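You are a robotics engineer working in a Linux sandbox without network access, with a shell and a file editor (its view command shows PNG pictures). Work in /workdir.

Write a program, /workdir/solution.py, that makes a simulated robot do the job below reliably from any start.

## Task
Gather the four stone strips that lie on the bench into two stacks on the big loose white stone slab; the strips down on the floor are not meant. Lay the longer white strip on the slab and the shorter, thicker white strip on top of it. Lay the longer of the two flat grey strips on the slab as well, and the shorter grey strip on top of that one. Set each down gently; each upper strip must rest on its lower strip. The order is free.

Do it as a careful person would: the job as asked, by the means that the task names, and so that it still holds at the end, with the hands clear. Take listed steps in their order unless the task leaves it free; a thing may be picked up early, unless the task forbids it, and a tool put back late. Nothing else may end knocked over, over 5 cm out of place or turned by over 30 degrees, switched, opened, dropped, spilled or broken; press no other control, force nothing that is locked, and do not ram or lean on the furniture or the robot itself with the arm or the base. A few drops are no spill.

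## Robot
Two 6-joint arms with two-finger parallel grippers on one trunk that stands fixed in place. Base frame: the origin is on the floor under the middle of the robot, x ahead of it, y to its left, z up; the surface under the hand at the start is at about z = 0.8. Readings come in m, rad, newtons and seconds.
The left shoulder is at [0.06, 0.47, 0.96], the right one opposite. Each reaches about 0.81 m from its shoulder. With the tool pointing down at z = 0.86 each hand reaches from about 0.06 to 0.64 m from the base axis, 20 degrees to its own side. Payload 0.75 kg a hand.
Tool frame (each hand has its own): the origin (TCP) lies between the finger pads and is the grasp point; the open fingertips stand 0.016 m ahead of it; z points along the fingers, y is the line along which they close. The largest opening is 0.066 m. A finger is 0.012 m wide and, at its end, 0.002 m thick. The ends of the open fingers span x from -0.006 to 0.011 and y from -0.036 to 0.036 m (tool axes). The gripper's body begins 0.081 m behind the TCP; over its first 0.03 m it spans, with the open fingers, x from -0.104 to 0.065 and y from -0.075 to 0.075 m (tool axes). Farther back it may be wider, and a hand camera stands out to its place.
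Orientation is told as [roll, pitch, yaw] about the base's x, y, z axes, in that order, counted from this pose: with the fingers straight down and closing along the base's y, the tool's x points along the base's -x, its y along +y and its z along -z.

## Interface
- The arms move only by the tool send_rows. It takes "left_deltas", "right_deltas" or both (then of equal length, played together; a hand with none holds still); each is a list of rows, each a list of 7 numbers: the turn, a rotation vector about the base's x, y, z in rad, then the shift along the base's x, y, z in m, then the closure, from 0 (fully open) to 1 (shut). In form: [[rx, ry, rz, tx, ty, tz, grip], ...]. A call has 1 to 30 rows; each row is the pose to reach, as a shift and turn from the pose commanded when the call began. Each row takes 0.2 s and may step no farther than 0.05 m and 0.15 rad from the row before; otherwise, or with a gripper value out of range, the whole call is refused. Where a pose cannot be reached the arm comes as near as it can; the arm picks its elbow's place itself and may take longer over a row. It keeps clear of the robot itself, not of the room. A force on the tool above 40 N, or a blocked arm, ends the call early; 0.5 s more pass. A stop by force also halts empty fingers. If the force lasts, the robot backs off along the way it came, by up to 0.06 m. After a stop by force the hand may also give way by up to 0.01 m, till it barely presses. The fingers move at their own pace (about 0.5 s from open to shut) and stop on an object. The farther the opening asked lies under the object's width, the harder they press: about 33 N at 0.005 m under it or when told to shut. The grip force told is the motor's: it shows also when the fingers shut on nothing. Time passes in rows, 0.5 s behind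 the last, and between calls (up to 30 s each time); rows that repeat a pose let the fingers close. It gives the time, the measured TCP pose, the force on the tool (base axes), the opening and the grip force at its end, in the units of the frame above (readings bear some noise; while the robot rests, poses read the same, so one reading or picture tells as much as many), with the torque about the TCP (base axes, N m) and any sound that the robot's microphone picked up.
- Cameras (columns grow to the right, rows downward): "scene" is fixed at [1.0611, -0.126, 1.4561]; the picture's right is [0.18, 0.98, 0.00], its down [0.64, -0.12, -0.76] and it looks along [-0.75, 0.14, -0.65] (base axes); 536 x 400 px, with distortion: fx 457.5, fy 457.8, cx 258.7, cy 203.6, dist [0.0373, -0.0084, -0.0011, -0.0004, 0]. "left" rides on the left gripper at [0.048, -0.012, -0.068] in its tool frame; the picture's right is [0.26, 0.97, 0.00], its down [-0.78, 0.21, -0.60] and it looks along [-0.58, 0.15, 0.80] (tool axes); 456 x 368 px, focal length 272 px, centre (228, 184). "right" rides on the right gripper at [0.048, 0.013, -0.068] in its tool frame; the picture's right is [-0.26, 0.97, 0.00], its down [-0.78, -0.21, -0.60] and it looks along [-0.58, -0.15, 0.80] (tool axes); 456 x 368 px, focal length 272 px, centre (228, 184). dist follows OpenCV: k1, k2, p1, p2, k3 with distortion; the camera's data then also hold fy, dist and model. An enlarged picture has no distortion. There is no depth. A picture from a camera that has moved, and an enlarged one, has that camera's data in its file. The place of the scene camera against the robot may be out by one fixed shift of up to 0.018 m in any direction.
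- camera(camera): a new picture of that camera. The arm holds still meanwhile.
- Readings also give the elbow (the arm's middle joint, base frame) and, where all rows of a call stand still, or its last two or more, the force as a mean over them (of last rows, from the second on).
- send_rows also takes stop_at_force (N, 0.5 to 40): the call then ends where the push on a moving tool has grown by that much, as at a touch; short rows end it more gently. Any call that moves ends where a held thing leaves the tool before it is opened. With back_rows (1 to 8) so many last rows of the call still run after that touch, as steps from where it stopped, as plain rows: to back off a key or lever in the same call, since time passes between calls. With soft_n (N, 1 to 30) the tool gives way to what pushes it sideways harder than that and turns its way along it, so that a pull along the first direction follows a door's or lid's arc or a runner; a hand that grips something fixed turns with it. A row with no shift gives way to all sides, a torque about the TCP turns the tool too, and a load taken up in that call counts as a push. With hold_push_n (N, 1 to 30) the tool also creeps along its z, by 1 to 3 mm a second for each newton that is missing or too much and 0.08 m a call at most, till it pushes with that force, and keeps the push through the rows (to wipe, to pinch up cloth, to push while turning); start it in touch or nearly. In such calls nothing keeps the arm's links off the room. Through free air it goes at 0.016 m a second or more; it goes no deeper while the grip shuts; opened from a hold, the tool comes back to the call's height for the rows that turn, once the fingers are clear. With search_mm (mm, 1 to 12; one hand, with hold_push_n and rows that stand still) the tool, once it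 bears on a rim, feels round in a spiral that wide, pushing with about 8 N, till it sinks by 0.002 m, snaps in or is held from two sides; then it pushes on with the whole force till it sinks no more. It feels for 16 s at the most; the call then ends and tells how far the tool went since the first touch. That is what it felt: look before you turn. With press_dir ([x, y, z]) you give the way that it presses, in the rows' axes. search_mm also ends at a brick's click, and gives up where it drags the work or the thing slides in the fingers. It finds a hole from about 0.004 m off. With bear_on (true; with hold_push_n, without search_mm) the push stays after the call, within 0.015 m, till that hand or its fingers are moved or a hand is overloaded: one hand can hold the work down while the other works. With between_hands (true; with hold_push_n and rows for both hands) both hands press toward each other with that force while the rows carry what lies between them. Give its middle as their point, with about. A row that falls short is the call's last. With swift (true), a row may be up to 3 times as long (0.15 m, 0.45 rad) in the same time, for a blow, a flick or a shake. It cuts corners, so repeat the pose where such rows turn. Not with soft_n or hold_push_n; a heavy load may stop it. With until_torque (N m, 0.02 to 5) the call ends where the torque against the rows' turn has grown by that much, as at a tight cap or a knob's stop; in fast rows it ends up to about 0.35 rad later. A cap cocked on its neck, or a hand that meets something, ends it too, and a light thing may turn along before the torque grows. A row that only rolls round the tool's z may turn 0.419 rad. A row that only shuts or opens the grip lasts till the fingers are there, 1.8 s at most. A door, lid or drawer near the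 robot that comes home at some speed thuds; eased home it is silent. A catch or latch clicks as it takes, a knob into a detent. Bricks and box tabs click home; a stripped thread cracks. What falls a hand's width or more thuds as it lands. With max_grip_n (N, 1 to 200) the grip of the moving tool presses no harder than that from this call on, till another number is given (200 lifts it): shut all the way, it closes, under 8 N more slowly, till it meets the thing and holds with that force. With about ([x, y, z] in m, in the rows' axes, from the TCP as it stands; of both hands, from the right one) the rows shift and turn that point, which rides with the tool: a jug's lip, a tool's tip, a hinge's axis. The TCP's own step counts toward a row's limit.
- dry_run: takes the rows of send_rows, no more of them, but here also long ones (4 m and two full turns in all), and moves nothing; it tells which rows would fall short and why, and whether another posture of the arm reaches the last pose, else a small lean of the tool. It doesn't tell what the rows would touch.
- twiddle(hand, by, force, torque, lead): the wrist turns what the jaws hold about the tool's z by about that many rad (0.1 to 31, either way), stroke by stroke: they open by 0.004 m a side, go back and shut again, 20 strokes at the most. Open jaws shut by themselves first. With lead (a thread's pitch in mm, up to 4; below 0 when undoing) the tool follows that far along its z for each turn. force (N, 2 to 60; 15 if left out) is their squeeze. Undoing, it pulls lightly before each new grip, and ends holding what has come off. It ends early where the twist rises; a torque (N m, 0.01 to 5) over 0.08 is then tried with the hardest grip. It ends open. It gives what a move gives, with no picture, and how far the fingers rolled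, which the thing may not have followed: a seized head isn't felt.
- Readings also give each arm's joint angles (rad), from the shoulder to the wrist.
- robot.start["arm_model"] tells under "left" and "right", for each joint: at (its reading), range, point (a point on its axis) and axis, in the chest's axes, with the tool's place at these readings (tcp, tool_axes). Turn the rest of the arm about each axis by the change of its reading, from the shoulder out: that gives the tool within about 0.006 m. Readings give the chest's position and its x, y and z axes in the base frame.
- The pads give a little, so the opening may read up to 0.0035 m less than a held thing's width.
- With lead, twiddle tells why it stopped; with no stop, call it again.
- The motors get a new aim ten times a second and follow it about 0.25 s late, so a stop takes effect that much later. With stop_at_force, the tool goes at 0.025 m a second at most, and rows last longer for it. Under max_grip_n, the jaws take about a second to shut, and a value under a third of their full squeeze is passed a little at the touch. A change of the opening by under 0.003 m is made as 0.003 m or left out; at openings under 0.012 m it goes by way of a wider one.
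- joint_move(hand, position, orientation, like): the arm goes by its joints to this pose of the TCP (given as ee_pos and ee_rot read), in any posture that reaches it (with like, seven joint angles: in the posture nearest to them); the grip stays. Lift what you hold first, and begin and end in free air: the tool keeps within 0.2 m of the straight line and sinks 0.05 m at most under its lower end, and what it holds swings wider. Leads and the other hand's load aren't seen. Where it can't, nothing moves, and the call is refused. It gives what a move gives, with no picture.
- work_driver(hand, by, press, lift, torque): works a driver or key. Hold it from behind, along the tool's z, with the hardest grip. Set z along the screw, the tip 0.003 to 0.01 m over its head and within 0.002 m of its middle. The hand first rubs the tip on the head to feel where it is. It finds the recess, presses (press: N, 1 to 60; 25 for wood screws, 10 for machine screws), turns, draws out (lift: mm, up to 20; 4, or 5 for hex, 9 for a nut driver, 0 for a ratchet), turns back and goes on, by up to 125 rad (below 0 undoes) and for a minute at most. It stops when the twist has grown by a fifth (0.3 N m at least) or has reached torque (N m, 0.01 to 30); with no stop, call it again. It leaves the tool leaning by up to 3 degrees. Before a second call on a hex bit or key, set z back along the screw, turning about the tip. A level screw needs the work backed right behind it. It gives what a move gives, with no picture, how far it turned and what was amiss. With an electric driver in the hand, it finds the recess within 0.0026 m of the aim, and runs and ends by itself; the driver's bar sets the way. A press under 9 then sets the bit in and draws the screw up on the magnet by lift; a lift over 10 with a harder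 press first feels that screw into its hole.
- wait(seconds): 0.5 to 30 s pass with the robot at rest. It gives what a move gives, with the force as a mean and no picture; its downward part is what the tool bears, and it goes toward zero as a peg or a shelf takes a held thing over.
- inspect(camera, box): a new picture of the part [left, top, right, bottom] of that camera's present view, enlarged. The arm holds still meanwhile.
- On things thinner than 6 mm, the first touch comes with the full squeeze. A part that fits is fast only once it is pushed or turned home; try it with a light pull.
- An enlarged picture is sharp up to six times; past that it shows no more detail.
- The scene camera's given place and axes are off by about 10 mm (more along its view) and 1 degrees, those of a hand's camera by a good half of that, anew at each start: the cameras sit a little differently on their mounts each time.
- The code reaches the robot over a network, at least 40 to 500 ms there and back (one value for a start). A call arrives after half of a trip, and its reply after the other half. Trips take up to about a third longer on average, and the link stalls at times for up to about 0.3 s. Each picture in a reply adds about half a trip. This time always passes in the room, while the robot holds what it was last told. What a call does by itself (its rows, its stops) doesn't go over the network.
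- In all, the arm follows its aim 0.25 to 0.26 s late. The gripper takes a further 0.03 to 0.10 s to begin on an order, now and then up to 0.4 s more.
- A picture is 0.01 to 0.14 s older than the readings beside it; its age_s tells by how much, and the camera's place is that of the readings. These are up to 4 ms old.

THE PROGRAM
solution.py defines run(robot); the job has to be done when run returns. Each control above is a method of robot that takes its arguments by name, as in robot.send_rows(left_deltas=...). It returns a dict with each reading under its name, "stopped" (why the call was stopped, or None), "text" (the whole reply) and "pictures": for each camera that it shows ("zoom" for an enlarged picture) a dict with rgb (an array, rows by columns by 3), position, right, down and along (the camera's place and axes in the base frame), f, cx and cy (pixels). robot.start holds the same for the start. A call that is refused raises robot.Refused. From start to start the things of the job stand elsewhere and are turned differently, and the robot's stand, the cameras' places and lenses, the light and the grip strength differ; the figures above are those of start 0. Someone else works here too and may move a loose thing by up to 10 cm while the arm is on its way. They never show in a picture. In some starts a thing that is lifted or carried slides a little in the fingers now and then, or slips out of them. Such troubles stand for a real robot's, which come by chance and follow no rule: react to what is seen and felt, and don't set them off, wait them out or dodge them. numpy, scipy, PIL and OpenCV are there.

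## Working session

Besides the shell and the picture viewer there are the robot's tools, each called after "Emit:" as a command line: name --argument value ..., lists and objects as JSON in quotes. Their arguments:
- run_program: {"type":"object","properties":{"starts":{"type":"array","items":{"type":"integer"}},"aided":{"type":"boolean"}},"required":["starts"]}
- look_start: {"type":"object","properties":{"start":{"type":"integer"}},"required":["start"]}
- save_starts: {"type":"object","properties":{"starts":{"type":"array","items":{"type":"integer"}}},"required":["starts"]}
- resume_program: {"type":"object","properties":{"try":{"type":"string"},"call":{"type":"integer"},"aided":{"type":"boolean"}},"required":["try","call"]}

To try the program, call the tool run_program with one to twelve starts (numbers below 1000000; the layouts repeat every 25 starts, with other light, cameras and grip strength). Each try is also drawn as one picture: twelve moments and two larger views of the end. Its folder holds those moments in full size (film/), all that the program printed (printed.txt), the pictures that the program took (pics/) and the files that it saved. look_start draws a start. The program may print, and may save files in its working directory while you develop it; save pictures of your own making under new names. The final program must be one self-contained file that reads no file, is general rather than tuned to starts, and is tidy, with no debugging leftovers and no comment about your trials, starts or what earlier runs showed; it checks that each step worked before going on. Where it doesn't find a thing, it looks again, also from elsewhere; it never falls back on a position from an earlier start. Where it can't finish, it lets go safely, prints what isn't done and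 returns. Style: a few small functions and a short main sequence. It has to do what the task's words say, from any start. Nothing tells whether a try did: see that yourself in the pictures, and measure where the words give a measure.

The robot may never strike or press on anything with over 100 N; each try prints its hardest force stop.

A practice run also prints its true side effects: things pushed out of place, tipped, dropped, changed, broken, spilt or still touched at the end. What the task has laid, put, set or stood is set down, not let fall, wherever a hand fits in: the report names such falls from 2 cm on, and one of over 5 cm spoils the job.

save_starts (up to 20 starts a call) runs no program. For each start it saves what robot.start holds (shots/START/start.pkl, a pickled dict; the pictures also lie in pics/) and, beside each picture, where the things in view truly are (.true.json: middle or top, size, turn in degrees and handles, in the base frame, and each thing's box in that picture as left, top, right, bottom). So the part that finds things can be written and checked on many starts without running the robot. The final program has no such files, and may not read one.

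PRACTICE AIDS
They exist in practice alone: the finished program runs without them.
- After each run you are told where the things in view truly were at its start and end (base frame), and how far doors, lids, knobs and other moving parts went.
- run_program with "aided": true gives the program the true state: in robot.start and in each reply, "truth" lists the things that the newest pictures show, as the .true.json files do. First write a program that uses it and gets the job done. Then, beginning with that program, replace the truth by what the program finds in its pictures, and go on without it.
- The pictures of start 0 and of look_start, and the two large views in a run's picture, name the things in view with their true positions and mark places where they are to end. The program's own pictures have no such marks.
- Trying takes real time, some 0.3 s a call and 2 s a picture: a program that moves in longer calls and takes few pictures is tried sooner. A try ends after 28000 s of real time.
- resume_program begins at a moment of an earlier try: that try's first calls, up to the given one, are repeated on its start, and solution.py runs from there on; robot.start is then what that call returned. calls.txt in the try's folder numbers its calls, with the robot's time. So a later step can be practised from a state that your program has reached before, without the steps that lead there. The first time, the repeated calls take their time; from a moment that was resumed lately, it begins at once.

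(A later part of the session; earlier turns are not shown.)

```bash
cd /workdir; ls runs/002_start0 runs/002_start0/pics; grep -v "^       " runs/002_start0/printed.txt | cut -c1-400; cat runs/002_start0/calls.txt | head -20
```

```text
runs/002_start0:
calls.txt
film
film.png
log.pkl
pics
printed.txt
solution.py

runs/002_start0/pics:
000_left.json
000_left.png
000_right.json
000_right.png
000_scene.json
000_scene.png
001_zoom.json
001_zoom.png
002_zoom.json
002_zoom.png
005_left.json
005_left.png
009_left.json
009_left.png
011_left.json
011_left.png
020_left.json
020_left.png
023_left.json
023_left.png
026_left.json
026_left.png
028_scene.json
028_scene.png
036_left.json
036_left.png
040_left.json
040_left.png
043_right.json
043_right.png
047_right.json
047_right.png
049_right.json
049_right.png
057_right.json
057_right.png
061_right.json
061_right.png
063_right.json
063_right.png
066_scene.json
066_scene.png
074_right.json
074_right.png
078_right.json
078_right.png
<class 'list'>
[{'name': 'stone strip', 'centre': [0.441, 0.219, 0.81], 'size': [0.297, 0.034, 0.02], 'yaw': 6.0, 'tilt': 0, 'foot_top_z': [0.8, 0.82]}, {'name': 'white stone slab', 'centre': [0.444, -0.022, 0.807], 'size': [0.315, 0.254, 0.015], 'yaw': 169.0, 'tilt': 0, 'foot_top_z': [0.8, 0.815]}, {'name': 'stone strip', 'centre': [0.522, 0.31, 0.815], 'size': [0.239, 0.026, 0.03], 'yaw': 7.0, 'tilt': 0, 'foot
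inspect z1 ['zoom'] None
2.20 times; it has an f, cx and cy of its own
{'position': array([ 1.0611, -0.126 ,  1.4561]), 'right': array([0.1838, 0.983 , 0.    ]), 'down': array([ 0.6409, -0.1199, -0.7582]), 'along': array([-0.7453,  0.1394, -0.652 ]), 'f': 1008.3, 'cx': 527.3, 'cy': 73.9, 'age_s': 0.093} (396, 536, 3)
inspect z2 ['zoom'] None
send_rows high [] None
   want [0.3614 0.2106 0.97  ] 0.105 got [0.361, 0.2086, 0.9634] [0.014, 0.016, 0.1] F [13.3, -13.4, 1.7] w 0.066 2.2
t: 2.2
left_ee_pos: [0.361, 0.2086, 0.9634]
left_ee_rot: [0.014, 0.016, 0.1]
left_contact_force: [13.3, -13.4, 1.7]
left_moment: [0.29, 0.17, 0.03]
left_grip_width: 0.066
left_grasp_force: 0.1
left_joint angles: [0.714, 0.187, 0.0, 1.656, 0.003, 1.321, 0.812]
left_elbow: [0.1457, 0.3951, 1.2441]
right_ee_pos: [0.3241, -0.1436, 1.0516]
right_ee_rot: [-0.005, 0.005, 0.001]
right_contact_force: [-2.4, -1.3, -2.5]
right_moment: [0.09, -0.19, -0.01]
right_grip_width: 0.066
right_grasp_force: 0.1
right_joint angles: [0.89, 0.213, 0.0, 1.321, 0.002, 1.616, 0.888]
right_elbow: [0.1371, -0.3751, 1.2409]
left joints allow a turn about the tool's z of: [3.84, -2.094]
chest position: [-0.0, 0.0001, 0.96]
chest axes: [[1.0, 0.0, 0.0], [0.0, 1.0, 0.0], [0.0, 0.0, 1.0]]
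send_rows high2 [] None
   want [0.3614 0.2106 0.97  ] 0.105 got [0.3616, 0.2102, 0.9701] [0.0, 0.002, 0.105] F [12.6, -13.2, 1.4] w 0.066 3.1
camera high ['left'] None
send_rows hover [] None
   want [0.441 0.219 0.88 ] 0.105 got [0.4364, 0.2234, 0.8896] [-0.014, -0.014, 0.11] F [-11.6, 6.9, 1.3] w 0.066 5.5
send_rows hover2 [] None
   want [0.441 0.219 0.88 ] 0.105 got [0.4425, 0.2196, 0.8792] [-0.009, -0.007, 0.11] F [-16.0, 9.9, -0.7] w 0.066 6.4
camera hover ['left'] None
send_rows low [] None
   want [0.441 0.219 0.84 ] 0.105 got [0.4444, 0.2179, 0.8458] [-0.005, -0.005, 0.106] F [3.9, -2.3, 7.0] w 0.066 8.1
camera low ['left'] None
send_rows touch [] None
   want [0.441 0.219 0.824] 0.105 got [0.4443, 0.2177, 0.8356] [-0.014, -0.016, 0.091] F [2.9, -0.2, 24.8] w 0.0648 9.8
send_rows touch [] None
   want [0.441 0.219 0.82 ] 0.105 got [0.4452, 0.2173, 0.8356] [-0.018, -0.019, 0.091] F [-5.5, 8.3, 38.6] w 0.0642 11.0
send_rows touch [] None
   want [0.441 0.219 0.816] 0.105 got [0.4466, 0.2161, 0.8356] [-0.023, -0.026, 0.096] F [-3.3, 3.6, 20.0] w 0.0652 12.8
send_rows touch [] stopped in row 3 (left hand): the force on the tool passed its limit at 56 N (the readings are from after the stop); the commanded pose is now the measured one
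   want [0.441 0.219 0.812] 0.105 got [0.447, 0.2156, 0.8357] [-0.026, -0.03, 0.096] F [-7.7, 4.8, -0.9] w 0.066 14.3
send_rows touch [] None
   want [0.441 0.219 0.808] 0.105 got [0.4481, 0.215, 0.8352] [-0.035, -0.038, 0.098] F [3.5, 0.4, 30.4] w 0.0646 15.7
send_rows touch [] stopped in row 4 (left hand): the force on the tool passed its limit at 40 N (the readings are from after the stop); the commanded pose is now the measured one
   want [0.441 0.219 0.804] 0.105 got [0.4489, 0.2142, 0.8354] [-0.038, -0.042, 0.096] F [-6.2, 4.3, 0.1] w 0.0658 17.1
camera touch ['left'] None
send_rows up [] None
   want [0.441 0.219 0.819] 0.105 got [0.4487, 0.2144, 0.8354] [-0.038, -0.04, 0.115] F [-6.1, 4.5, 9.3] w 0.066 18.6
send_rows close [] None
   grip [0.4468, 0.2126, 0.8363] 0.0 22.9
camera closed ['left'] None
send_rows lift [] None
   want [0.441 0.219 0.88 ] 0.105 got [0.4312, 0.2268, 0.8481] [0.049, 0.052, 0.105] F [-1.7, 0.4, -9.2] w 0.0 22.1
camera lifted ['left'] None
send_rows lift [] None
   want [0.441 0.219 0.88 ] 0.105 got [0.4422, 0.2184, 0.8794] [0.002, 0.005, 0.105] F [-0.4, 0.1, -9.1] w 0.0 23.8
camera lifted ['scene'] None
send_rows down [] None
   want [0.441 0.219 0.84 ] 0.105 got [0.4475, 0.2154, 0.8639] [-0.032, -0.036, 0.105] F [3.0, -2.3, 6.0] w 0.0 25.7
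send_rows down [] None
   want [0.441 0.219 0.83 ] 0.105 got [0.4412, 0.2199, 0.83] [-0.003, -0.005, 0.105] F [2.9, -1.3, 5.8] w 0.0 27.3
send_rows down [] None
   want [0.441 0.219 0.825] 0.105 got [0.4401, 0.2207, 0.8227] [0.003, 0.004, 0.105] F [-5.9, 5.3, 3.7] w 0.0 28.2
send_rows down [] None
   want [0.441 0.219 0.82 ] 0.105 got [0.439, 0.2209, 0.819] [0.009, 0.01, 0.107] F [-10.8, 8.7, 1.7] w 0.0 29.2
send_rows down [] None
   want [0.441 0.219 0.815] 0.105 got [0.4418, 0.2191, 0.8183] [0.0, -0.004, 0.106] F [-8.5, 7.1, 9.9] w 0.0 30.1
send_rows down [] None
   want [0.441 0.219 0.81 ] 0.105 got [0.4449, 0.2171, 0.8162] [-0.009, -0.017, 0.105] F [0.4, 1.5, 13.0] w 0.0 31.1
camera down ['left'] None
send_rows open [] None
   grip [0.4469, 0.2204, 0.8177] 0.0652 0.1
send_rows up [] None
   want [0.441 0.219 0.97 ] 0.105 got [0.435, 0.2169, 0.9381] [0.026, 0.045, 0.099] F [-0.4, 1.2, -8.5] w 0.0656 36.0
camera end ['left'] None
send_rows high [] None
   want [ 0.3872 -0.2629  0.966 ] 0.175 got [0.3856, -0.2618, 0.9611] [0.0, 0.019, 0.174] F [15.5, 10.5, 2.4] w 0.066 38.3
t: 38.3
left_ee_pos: [0.4355, 0.2164, 0.9399]
left_ee_rot: [0.024, 0.043, 0.099]
left_contact_force: [1.2, 0.9, -8.8]
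left_moment: [-0.09, -0.33, -0.06]
left_grip_width: 0.0656
left_grasp_force: 0.0
left_joint angles: [0.59, 0.401, 0.0, 1.417, 0.01, 1.374, 0.686]
left_elbow: [0.2029, 0.3739, 1.2129]
right_ee_pos: [0.3856, -0.2618, 0.9611]
right_ee_rot: [0.0, 0.019, 0.174]
right_contact_force: [15.5, 10.5, 2.4]
right_moment: [-0.3, 0.31, 0.0]
right_grip_width: 0.066
right_grasp_force: 0.0
right_joint angles: [0.565, 0.148, 0.0, 1.717, 0.009, 1.295, 0.387]
right_elbow: [0.1469, -0.4151, 1.2481]
right joints allow a turn about the tool's z of: [2.618, -3.316]
chest position: [0.0001, -0.0001, 0.9601]
chest axes: [[1.0, 0.0, 0.0], [0.0, 1.0, 0.0], [0.0, 0.0, 1.0]]
stops so far: 2, the hardest at 56 N
send_rows high2 [] None
   want [ 0.3872 -0.2629  0.966 ] 0.175 got [0.3869, -0.2627, 0.9645] [0.003, 0.005, 0.175] F [15.1, 10.5, 1.9] w 0.066 39.2
camera high ['right'] None
send_rows hover [] None
   want [ 0.466 -0.249  0.876] 0.175 got [0.4595, -0.2518, 0.8851] [0.007, -0.011, 0.177] F [-15.4, -7.9, 0.6] w 0.066 41.1
send_rows hover2 [] None
   want [ 0.466 -0.249  0.876] 0.175 got [0.4667, -0.2487, 0.8755] [0.005, -0.009, 0.176] F [-15.3, -8.6, 0.9] w 0.066 42.1
camera hover ['right'] None
send_rows low [] None
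   want [ 0.466 -0.249  0.836] 0.175 got [0.4718, -0.2481, 0.8398] [-0.002, -0.009, 0.174] F [0.2, 1.1, 5.8] w 0.066 43.8
camera low ['right'] None
send_rows touch [] None
   want [ 0.466 -0.249  0.824] 0.175 got [0.4679, -0.2502, 0.8248] [-0.003, -0.004, 0.171] F [4.1, 0.9, 5.8] w 0.066 45.3
send_rows touch [] None
   want [ 0.466 -0.249  0.82 ] 0.175 got [0.4657, -0.2494, 0.8201] [0.002, -0.002, 0.169] F [3.9, 2.0, 6.3] w 0.066 46.3
send_rows touch [] None
   want [ 0.466 -0.249  0.816] 0.175 got [0.4646, -0.2497, 0.8164] [-0.002, 0.005, 0.173] F [-5.2, -4.7, 7.4] w 0.066 47.2
send_rows touch [] None
   want [ 0.466 -0.249  0.812] 0.175 got [0.4649, -0.2497, 0.8162] [-0.002, 0.004, 0.169] F [-8.1, -5.6, 15.1] w 0.066 48.2
send_rows touch [] None
   want [ 0.466 -0.249  0.808] 0.175 got [0.4654, -0.2496, 0.816] [-0.001, 0.002, 0.159] F [-14.2, -7.6, 27.7] w 0.066 49.1
send_rows touch [] stopped in row 2 (right hand): the force on the tool passed its limit at 48 N (the readings are from after the stop); the commanded pose is now the measured one
   want [ 0.466 -0.249  0.804] 0.175 got [0.4655, -0.2494, 0.8163] [0.0, 0.0, 0.143] F [-1.6, 0.4, 3.6] w 0.066 50.4
camera touch ['right'] None
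send_rows up [] None
   want [ 0.466 -0.249  0.819] 0.175 got [0.4644, -0.2497, 0.8164] [0.0, 0.005, 0.173] F [-5.0, -1.5, -0.3] w 0.066 51.7
send_rows close [] None
   grip [0.4646, -0.2499, 0.8165] 0.034 33.4
camera closed ['right'] None
send_rows lift [] None
   want [ 0.466 -0.249  0.876] 0.175 got [0.4635, -0.2504, 0.8576] [-0.014, 0.039, 0.178] F [-0.7, -0.8, -13.3] w 0.0338 55.3
camera lifted ['right'] None
send_rows lift [] None
   want [ 0.466 -0.249  0.876] 0.175 got [0.4667, -0.2486, 0.8765] [-0.003, 0.002, 0.171] F [3.5, 2.0, -11.8] w 0.0338 56.9
camera lifted ['scene'] None
send_rows down [] None
   want [ 0.466 -0.249  0.84 ] 0.175 got [0.4715, -0.2458, 0.8651] [0.019, -0.052, 0.174] F [3.3, 2.3, 3.2] w 0.0338 58.8
send_rows down [] None
   want [ 0.466 -0.249  0.83 ] 0.175 got [0.4656, -0.2493, 0.8309] [0.003, -0.003, 0.176] F [-0.7, 0.1, 1.0] w 0.0338 60.3
send_rows down [] None
   want [ 0.466 -0.249  0.825] 0.175 got [0.4649, -0.2496, 0.8244] [0.002, 0.004, 0.176] F [-1.8, -0.4, 2.4] w 0.0338 61.3
send_rows down [] None
   want [ 0.466 -0.249  0.82 ] 0.175 got [0.4657, -0.2496, 0.8189] [-0.002, 0.004, 0.176] F [-3.3, -2.4, 2.2] w 0.0338 62.2
send_rows down [] None
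   want [ 0.466 -0.249  0.815] 0.175 got [0.4667, -0.2495, 0.817] [0.0, 0.0, 0.176] F [0.7, -0.5, 9.5] w 0.0338 63.2
send_rows down [] None
   want [ 0.466 -0.249  0.81 ] 0.175 got [0.4678, -0.2487, 0.8169] [0.002, -0.009, 0.176] F [4.4, 1.8, 17.9] w 0.0336 64.1
camera down ['right'] None
send_rows open [] None
   grip [0.4668, -0.2395, 0.8168] 0.0648 0.1
send_rows up [] None
   want [ 0.466 -0.249  0.966] 0.175 got [0.4648, -0.2557, 0.9375] [-0.026, 0.049, 0.173] F [-1.5, -0.8, -9.6] w 0.0656 67.8
camera end ['right'] None
1 0.1 s inspect
2 0.5 s inspect
3 2.2 s send_rows
4 3.1 s send_rows
5 3.4 s camera
6 5.5 s send_rows
7 6.4 s send_rows
8 6.7 s camera
9 8.1 s send_rows
10 8.4 s camera
11 9.8 s send_rows
12 11.0 s send_rows
13 12.8 s send_rows
14 14.3 s send_rows
15 15.7 s send_rows
16 17.1 s send_rows
17 17.3 s camera
18 18.6 s send_rows
19 20.4 s send_rows
20 20.6 s camera
```

View /workdir/runs/002_start0/film.png

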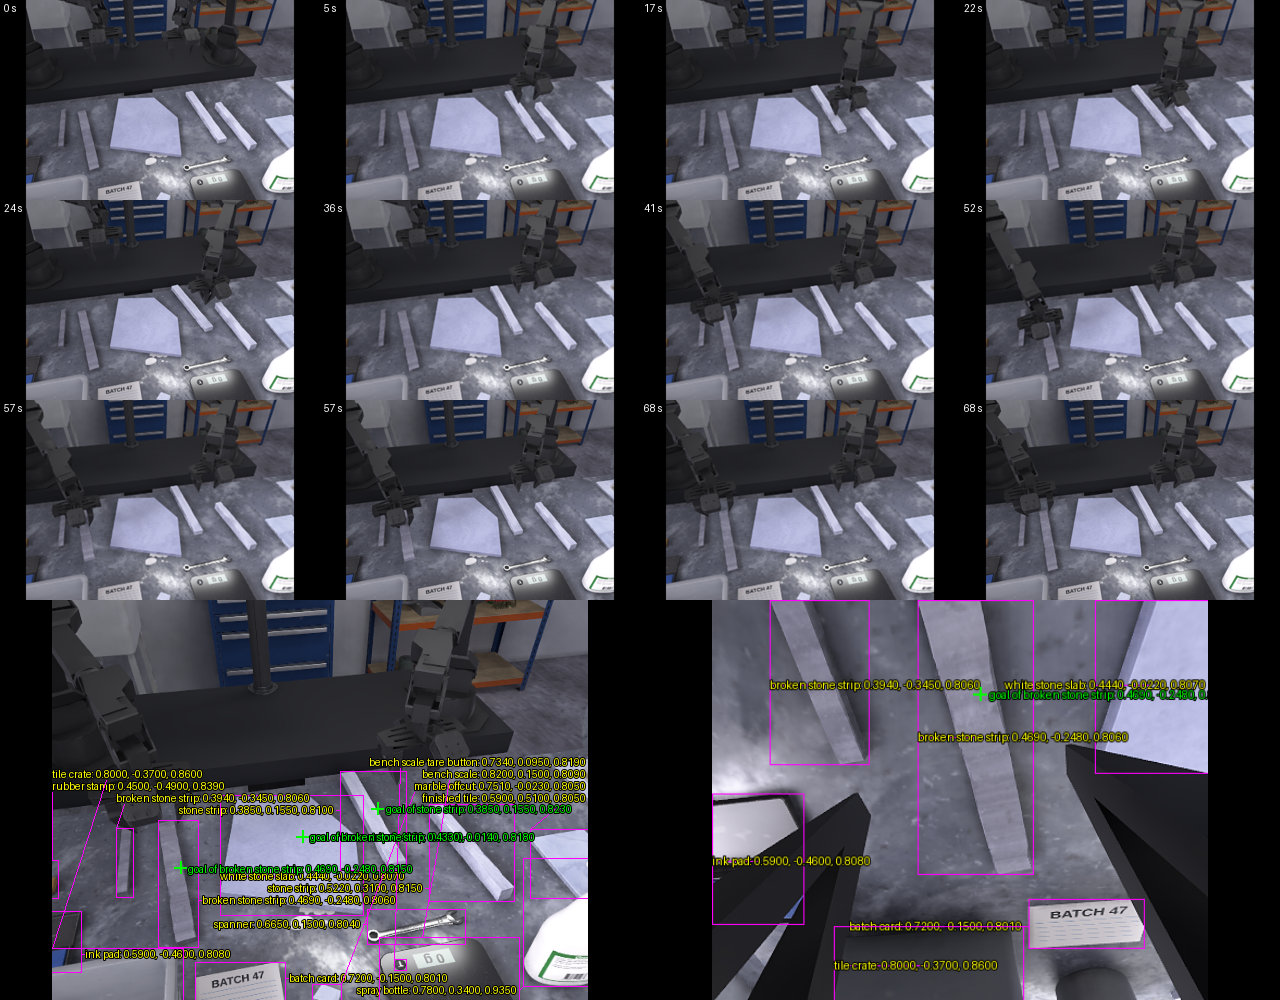

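```bash
cd /workdir; python3 -c "
import pickle
from PIL import Image
L=pickle.load(open('runs/002_start0/log.pkl','rb'))
ims=[]
for n,tag,kw,r in L:
    if r.get('pictures'):
        print(n,tag,list(r['pictures']),[(t['centre'],t['yaw'],t['tilt']) for t in r.get('truth',[]) if t.get('size',[0])[0] in (0.297,0.301)], [k for k in r if k not in('pictures','truth')][:4])
        for c,p in r['pictures'].items():
            if c in('left','right') and n=='camera': ims.append(Image.fromarray(p['rgb']))
W=Image.new('RGB',(456*4,368*4))
for i,im in enumerate(ims): W.paste(im,((i%4)*456,(i//4)*368))
W.save('/tmp/a.png')
W=Image.new('RGB',(1072,400))
for i in (0,1): W.paste(Image.open(f'runs/002_start0/pics/00{i+1}_zoom.png'),(i*536,0))
W.resize((1608,600),Image.LANCZOS).save('/tmp/b.png')
"
```

```text
start  ['scene', 'right', 'left'] [([0.441, 0.219, 0.81], 6.0, 0), ([0.466, -0.249, 0.806], 10.0, 0)] ['stopped', 'text', 't', 'left_ee_pos']
inspect z1 ['zoom'] [([0.441, 0.219, 0.81], 6.0, 0), ([0.466, -0.249, 0.806], 10.0, 0)] ['stopped', 'text', '2.20 times; it has an f, cx and cy of its own']
inspect z2 ['zoom'] [([0.441, 0.219, 0.81], 6.0, 0), ([0.466, -0.249, 0.806], 10.0, 0)] ['stopped', 'text', '2.48 times; it has an f, cx and cy of its own']
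camera high ['left'] [([0.441, 0.219, 0.81], 6.0, 0), ([0.466, -0.249, 0.806], 10.0, 0)] ['stopped', 'text', 'taken']
camera hover ['left'] [([0.379, 0.167, 0.81], 7.0, 0), ([0.466, -0.249, 0.806], 10.0, 0)] ['stopped', 'text', 'taken']
camera low ['left'] [([0.379, 0.167, 0.81], 7.0, 0), ([0.466, -0.249, 0.806], 10.0, 0)] ['stopped', 'text', 'taken']
camera touch ['left'] [([0.382, 0.165, 0.81], 6.0, 0), ([0.466, -0.249, 0.806], 10.0, 0)] ['stopped', 'text', 'taken']
camera closed ['left'] [([0.379, 0.18, 0.81], 12.0, 0), ([0.466, -0.249, 0.806], 10.0, 0)] ['stopped', 'text', 'taken']
camera lifted ['left'] [([0.379, 0.18, 0.81], 11.0, 0), ([0.466, -0.249, 0.806], 10.0, 0)] ['stopped', 'text', 'taken']
camera lifted ['scene'] [([0.379, 0.18, 0.81], 11.0, 0), ([0.466, -0.249, 0.806], 10.0, 0)] ['stopped', 'text', 'taken']
camera down ['left'] [([0.381, 0.177, 0.81], 10.0, 0), ([0.466, -0.249, 0.806], 10.0, 0)] ['stopped', 'text', 'taken']
camera end ['left'] [([0.385, 0.155, 0.81], 3.0, 0), ([0.466, -0.249, 0.806], 10.0, 0)] ['stopped', 'text', 'taken']
camera high ['right'] [([0.385, 0.155, 0.81], 3.0, 0), ([0.466, -0.249, 0.806], 10.0, 0)] ['stopped', 'text', 'taken']
camera hover ['right'] [([0.385, 0.155, 0.81], 3.0, 0), ([0.466, -0.249, 0.806], 10.0, 0)] ['stopped', 'text', 'taken']
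camera low ['right'] [([0.385, 0.155, 0.81], 3.0, 0), ([0.466, -0.249, 0.806], 10.0, 0)] ['stopped', 'text', 'taken']
camera touch ['right'] [([0.385, 0.155, 0.81], 3.0, 0), ([0.466, -0.249, 0.806], 10.0, 0)] ['stopped', 'text', 'taken']
camera closed ['right'] [([0.385, 0.155, 0.81], 3.0, 0), ([0.466, -0.249, 0.806], 10.0, 0)] ['stopped', 'text', 'taken']
camera lifted ['right'] [([0.385, 0.155, 0.81], 3.0, 0), ([0.464, -0.25, 0.847], 9.0, 1)] ['stopped', 'text', 'taken']
camera lifted ['scene'] [([0.385, 0.155, 0.81], 3.0, 0), ([0.468, -0.248, 0.866], 8.0, 1)] ['stopped', 'text', 'taken']
camera down ['right'] [([0.385, 0.155, 0.81], 3.0, 0), ([0.469, -0.248, 0.806], 8.0, 1)] ['stopped', 'text', 'taken']
camera end ['right'] [([0.385, 0.155, 0.81], 3.0, 0), ([0.469, -0.248, 0.806], 8.0, 0)] ['stopped', 'text', 'taken']
```

View /tmp/a.png

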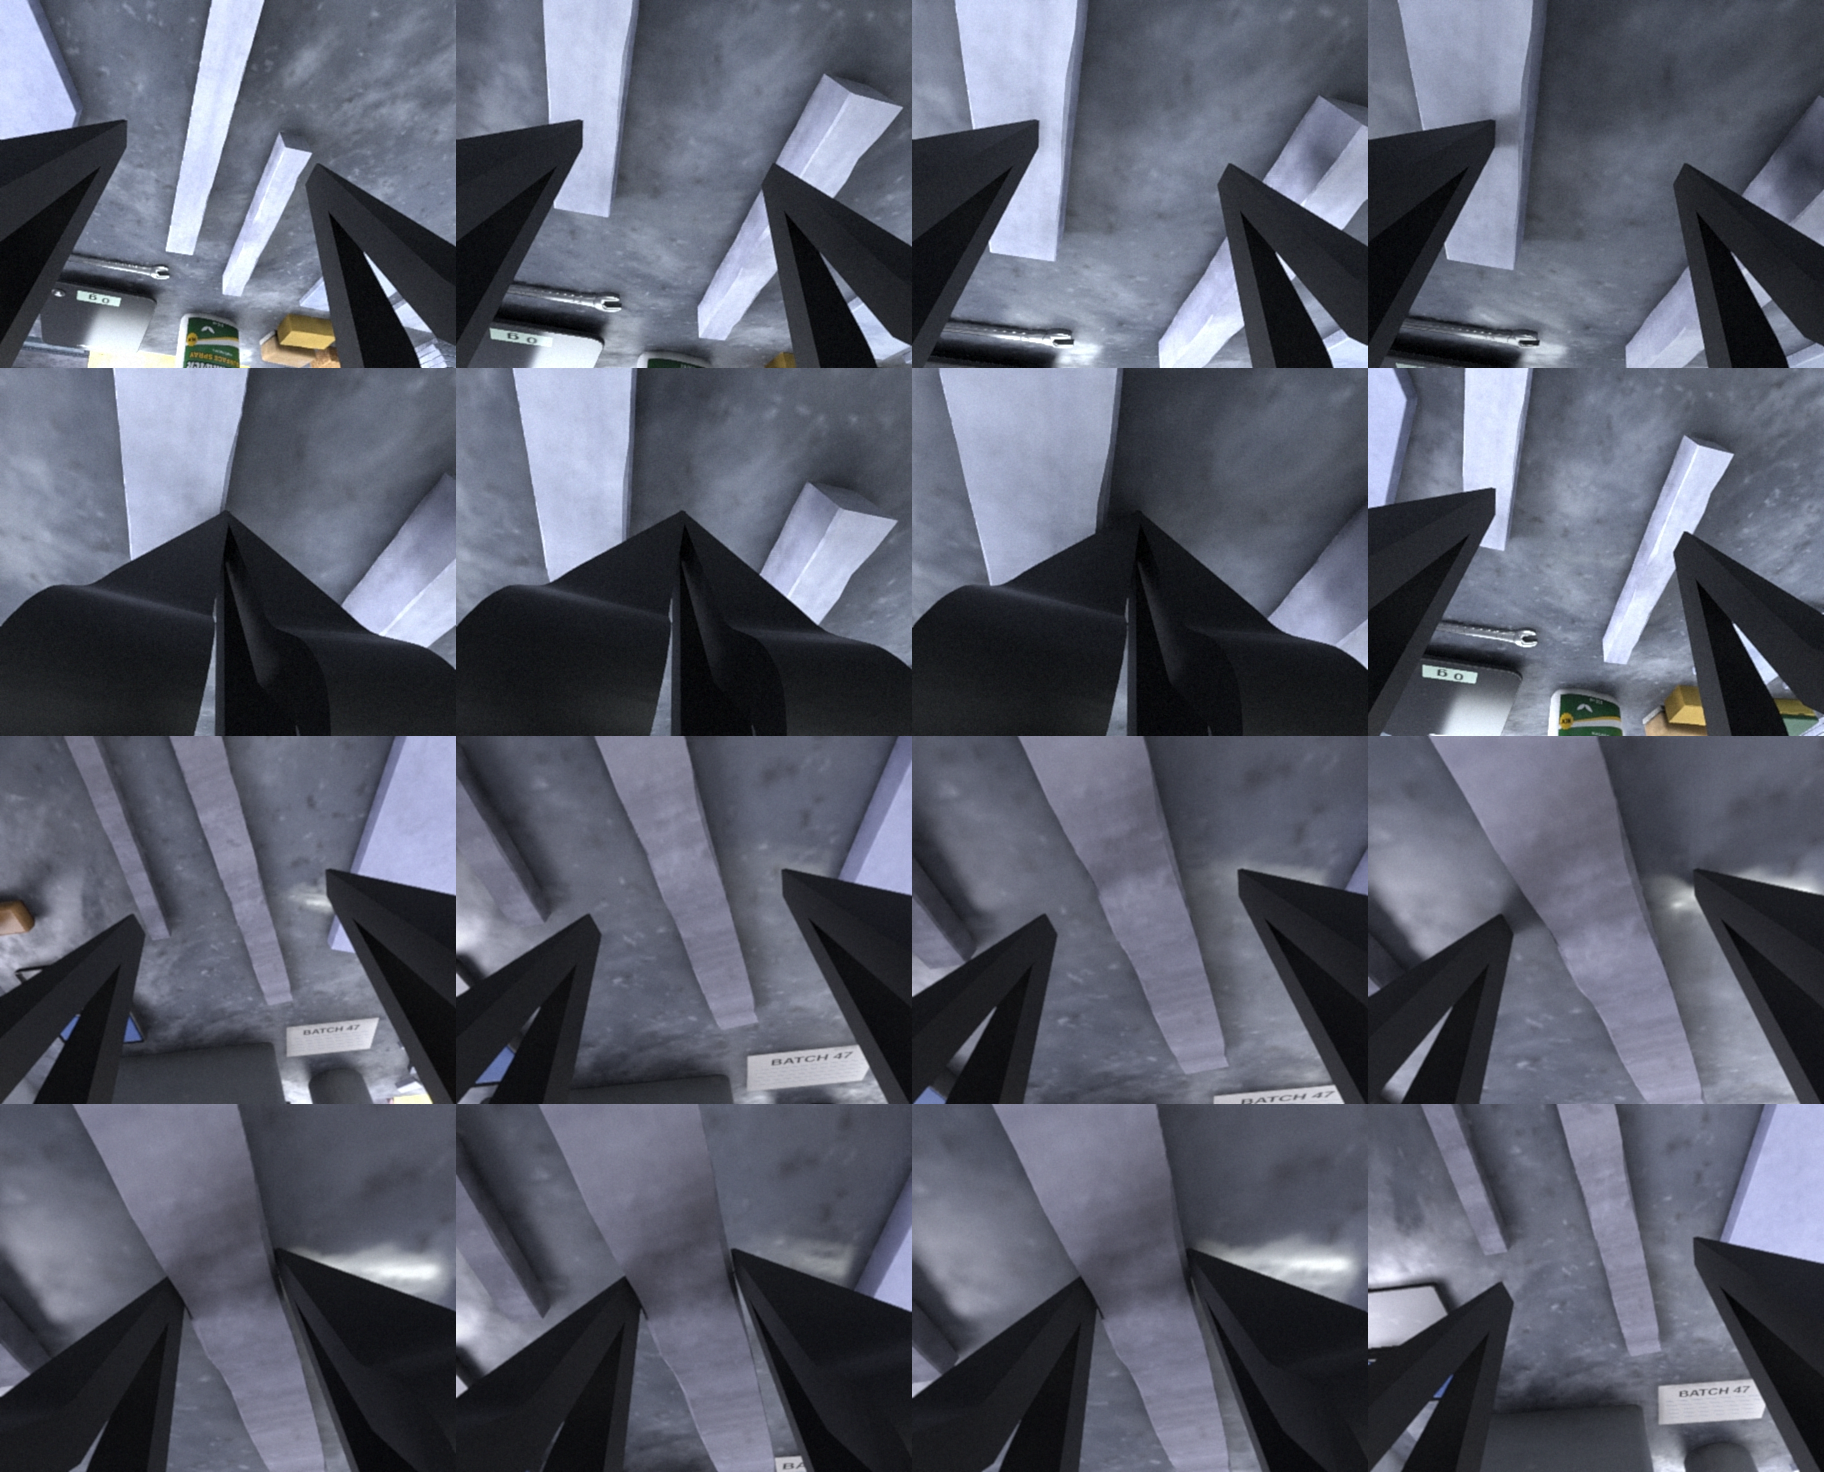

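View /tmp/b.png

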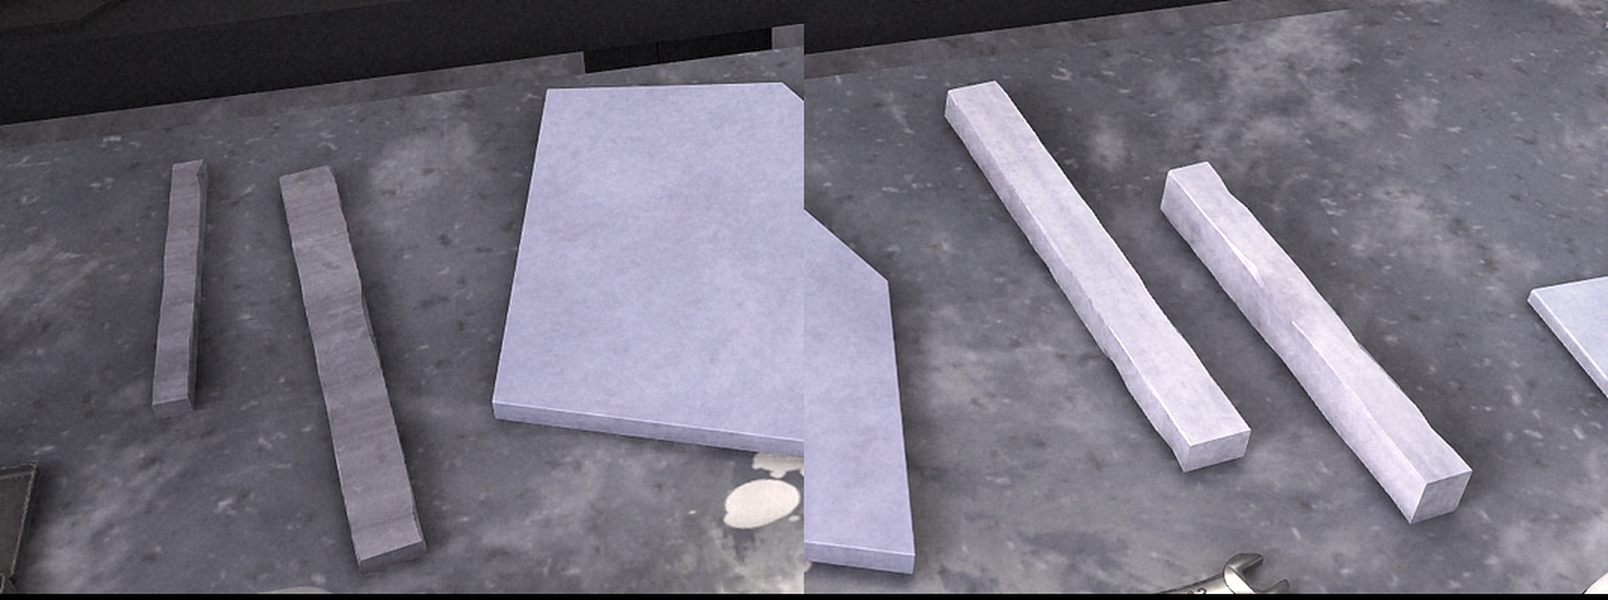

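```bash
cd /workdir; cat > solution.py <<'EOF'
import numpy as np, pickle
from scipy.spatial.transform import Rotation as Rot
LOG=[]
def run(robot):
    LOG.append(('start','',{},{k:v for k,v in robot.start.items() if k!='pictures'}))
    rng=np.random.default_rng(1)
    cmd={h:(np.array(robot.start[h+'_ee_pos']),Rot.from_euler('xyz',robot.start[h+'_ee_rot'])) for h in('left','right')}
    def go(tg,v=0.03,hold=0):
        D={}
        for h,(p,R) in tg.items():
            D[h]=(np.array(p)-cmd[h][0],(R*cmd[h][1].inv()).as_rotvec())
        n=int(max(1,max(np.ceil(max(np.linalg.norm(d)/v,np.linalg.norm(w)/0.12)) for d,w in D.values())))
        kw={h+'_deltas':[[*map(float,w*min(k,n)/n),*map(float,d*min(k,n)/n),0] for k in range(1,n+1+hold)] for h,(d,w) in D.items()}
        r=robot.send_rows(**kw); LOG.append(('send_rows','',kw,r))
        if r['stopped']: print(r['stopped'])
        cmd.update({h:(np.array(p),R) for h,(p,R) in tg.items()})
    def P(p,yaw=0,lean=0):
        return {'left':(np.array(p),Rot.from_euler('xyz',[0,-lean,yaw])),'right':(np.array(p)*[1,-1,1],Rot.from_euler('xyz',[0,-lean,-yaw]))}
    for base,yaw,lean in (([.40,.25,.95],0,0),([.33,.40,.95],-.8,0),([.50,.16,.95],0,.4)):
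        b=np.array(base); go(P(b,yaw,lean))
        for ax in range(3):
            for s in (1,2,3,2,1,0,-1,-2,-1,0):
                d=np.zeros(3); d[ax]=s*.012; go(P(b+d,yaw,lean))
        for k in range(8):
            go(P(b+rng.uniform(-.04,.04,3),yaw+rng.uniform(-.3,.3),lean+rng.uniform(-.15,.15)),hold=2*(k%2))
    pickle.dump(LOG,open('log.pkl','wb'))
EOF
```

```text
(no output)
```

Emit:
run_program --starts '[0,1,3]'

```text
start 0: the program ran to its end; ended at 130 s after 117 calls; force stops 0; side effects: none; picture: runs/003_start0/film.png
truly, at the start (base frame, m): stone strip middle [0.441, 0.219, 0.81], turned 6.0 degrees; white stone slab middle [0.444, -0.022, 0.807], turned 169.0 degrees; stone strip middle [0.522, 0.31, 0.815], turned 7.0 degrees; broken stone strip middle [0.466, -0.249, 0.806], turned 10.0 degrees; broken stone strip middle [0.394, -0.345, 0.806], turned -177.0 degrees; spanner middle [0.665, 0.15, 0.804], turned 94.0 degrees; rubber stamp middle [0.45, -0.49, 0.839], turned 90.0 degrees
truly, at the end (base frame, m): stone strip middle [0.441, 0.219, 0.81], turned 6.0 degrees; white stone slab middle [0.444, -0.022, 0.807], turned 169.0 degrees; stone strip middle [0.522, 0.31, 0.815], turned 7.0 degrees; broken stone strip middle [0.466, -0.249, 0.806], turned 10.0 degrees; broken stone strip middle [0.394, -0.345, 0.806], turned -177.0 degrees; spanner middle [0.665, 0.15, 0.804], turned 94.0 degrees; batch card middle [0.72, -0.15, 0.801], turned 90.0 degrees; bench scale tare button middle [0.734, 0.095, 0.819], slid to -0.0 (shut 0.0, open 0.002); marble offcut middle [0.751, -0.023, 0.805], turned 64.0 degrees; rubber stamp middle [0.45, -0.49, 0.839], turned 90.0 degrees; ink pad middle [0.59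, -0.46, 0.808], turned 90.0 degrees; spray bottle middle [0.78, 0.34, 0.935], turned -100.0 degrees; bench scale middle [0.82, 0.15, 0.809], turned -90.0 degrees; lid middle [0.86, -0.13, 0.888], turned 90.0 degrees; marble offcut middle [0.82, -0.001, 0.805], turned 3.0 degrees; finished tile middle [0.59, 0.51, 0.805], turned 91.0 degrees
truly, parts that move: bench scale tare button slides from 0 (shut) to 2 (open) mm: -0 at the start, -0 to -0 on the way, -0 at the end

start 1: the program ran to its end; ended at 116 s after 117 calls; force stops 0; side effects: none; picture: runs/003_start1/film.png
truly, at the start (base frame, m): stone strip middle [0.4, 0.25, 0.81], turned 180.0 degrees; white stone slab middle [0.383, 0.016, 0.807], turned 158.0 degrees; stone strip middle [0.286, 0.4, 0.815], turned -77.0 degrees; broken stone strip middle [0.476, -0.242, 0.806], turned -7.0 degrees; broken stone strip middle [0.346, -0.397, 0.806], turned 14.0 degrees; spanner middle [0.615, 0.15, 0.804], turned 94.0 degrees; rubber stamp middle [0.4, -0.49, 0.839], turned 90.0 degrees; batch card middle [0.67, -0.15, 0.801], turned 90.0 degrees; bench scale tare button middle [0.684, 0.095, 0.819], slid to -0.0 (shut 0.0, open 0.002)
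truly, at the end (base frame, m): stone strip middle [0.4, 0.25, 0.81], turned 180.0 degrees; white stone slab middle [0.383, 0.016, 0.807], turned 158.0 degrees; stone strip middle [0.286, 0.4, 0.815], turned -77.0 degrees; broken stone strip middle [0.476, -0.242, 0.806], turned -7.0 degrees; broken stone strip middle [0.346, -0.397, 0.806], turned 14.0 degrees; spanner middle [0.615, 0.15, 0.804], turned 94.0 degrees; batch card middle [0.67, -0.15, 0.801], turned 90.0 degrees; bench scale tare button middle [0.684, 0.095, 0.819], slid to -0.0 (shut 0.0, open 0.002); marble offcut middle [0.701, -0.023, 0.805], turned 64.0 degrees; bench scale middle [0.77, 0.15, 0.809], turned -90.0 degrees; spray bottle middle [0.73, 0.34, 0.935], turned -100.0 degrees; ink pad middle [0.54, -0.46, 0.808], turned 90.0 degrees; lid middle [0.81, -0.13, 0.888], turned 90.0 degrees; chip tin middle [0.81, -0.13, 0.84], turned 90.0 degrees; marble offcut middle [0.77, -0.001, 0.805], turned 3.0 degrees; rubber stamp middle [0.4, -0.49, 0.839], turned 90.0 degrees
truly, parts that move: bench scale tare button slides from 0 (shut) to 2 (open) mm: -0 at the start, -0 to -0 on the way, -0 at the end

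start 3: the program ran to its end; ended at 129 s after 117 calls; force stops 0; side effects: none; picture: runs/003_start3/film.png
truly, at the start (base frame, m): stone strip middle [0.457, 0.245, 0.81], turned 173.0 degrees; white stone slab middle [0.39, 0.0, 0.807], turned -21.0 degrees; stone strip middle [0.465, 0.451, 0.815], turned -87.0 degrees; broken stone strip middle [0.421, -0.225, 0.806], turned -175.0 degrees; broken stone strip middle [0.493, -0.312, 0.806], turned -176.0 degrees; rubber stamp middle [0.45, -0.49, 0.839], turned 90.0 degrees; spanner middle [0.665, 0.15, 0.804], turned 94.0 degrees; batch card middle [0.72, -0.15, 0.801], turned 90.0 degrees; ink pad middle [0.59, -0.46, 0.808], turned 90.0 degrees; finished tile middle [0.59, 0.51, 0.805], turned 91.0 degrees; marble offcut middle [0.751, -0.023, 0.805], turned 64.0 degrees; bench scale tare button middle [0.734, 0.095, 0.819], slid to -0.0 (shut 0.0, open 0.002)
truly, at the end (base frame, m): stone strip middle [0.457, 0.245, 0.81], turned 173.0 degrees; white stone slab middle [0.39, 0.0, 0.807], turned -21.0 degrees; stone strip middle [0.465, 0.451, 0.815], turned -87.0 degrees; broken stone strip middle [0.421, -0.225, 0.806], turned -175.0 degrees; broken stone strip middle [0.493, -0.312, 0.806], turned -176.0 degrees; spanner middle [0.665, 0.15, 0.804], turned 94.0 degrees; batch card middle [0.72, -0.15, 0.801], turned 90.0 degrees; bench scale tare button middle [0.734, 0.095, 0.819], slid to -0.0 (shut 0.0, open 0.002); marble offcut middle [0.751, -0.023, 0.805], turned 64.0 degrees; rubber stamp middle [0.45, -0.49, 0.839], turned 90.0 degrees; spray bottle middle [0.78, 0.34, 0.935], turned -100.0 degrees; ink pad middle [0.59, -0.46, 0.808], turned 90.0 degrees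; bench scale middle [0.82, 0.15, 0.809], turned -90.0 degrees; lid middle [0.86, -0.13, 0.888], turned 90.0 degrees; marble offcut middle [0.82, -0.001, 0.805], turned 3.0 degrees; finished tile middle [0.59, 0.51, 0.805], turned 91.0 degrees
truly, parts that move: bench scale tare button slides from 0 (shut) to 2 (open) mm: -0 at the start, -0 to -0 on the way, -0 at the end
```

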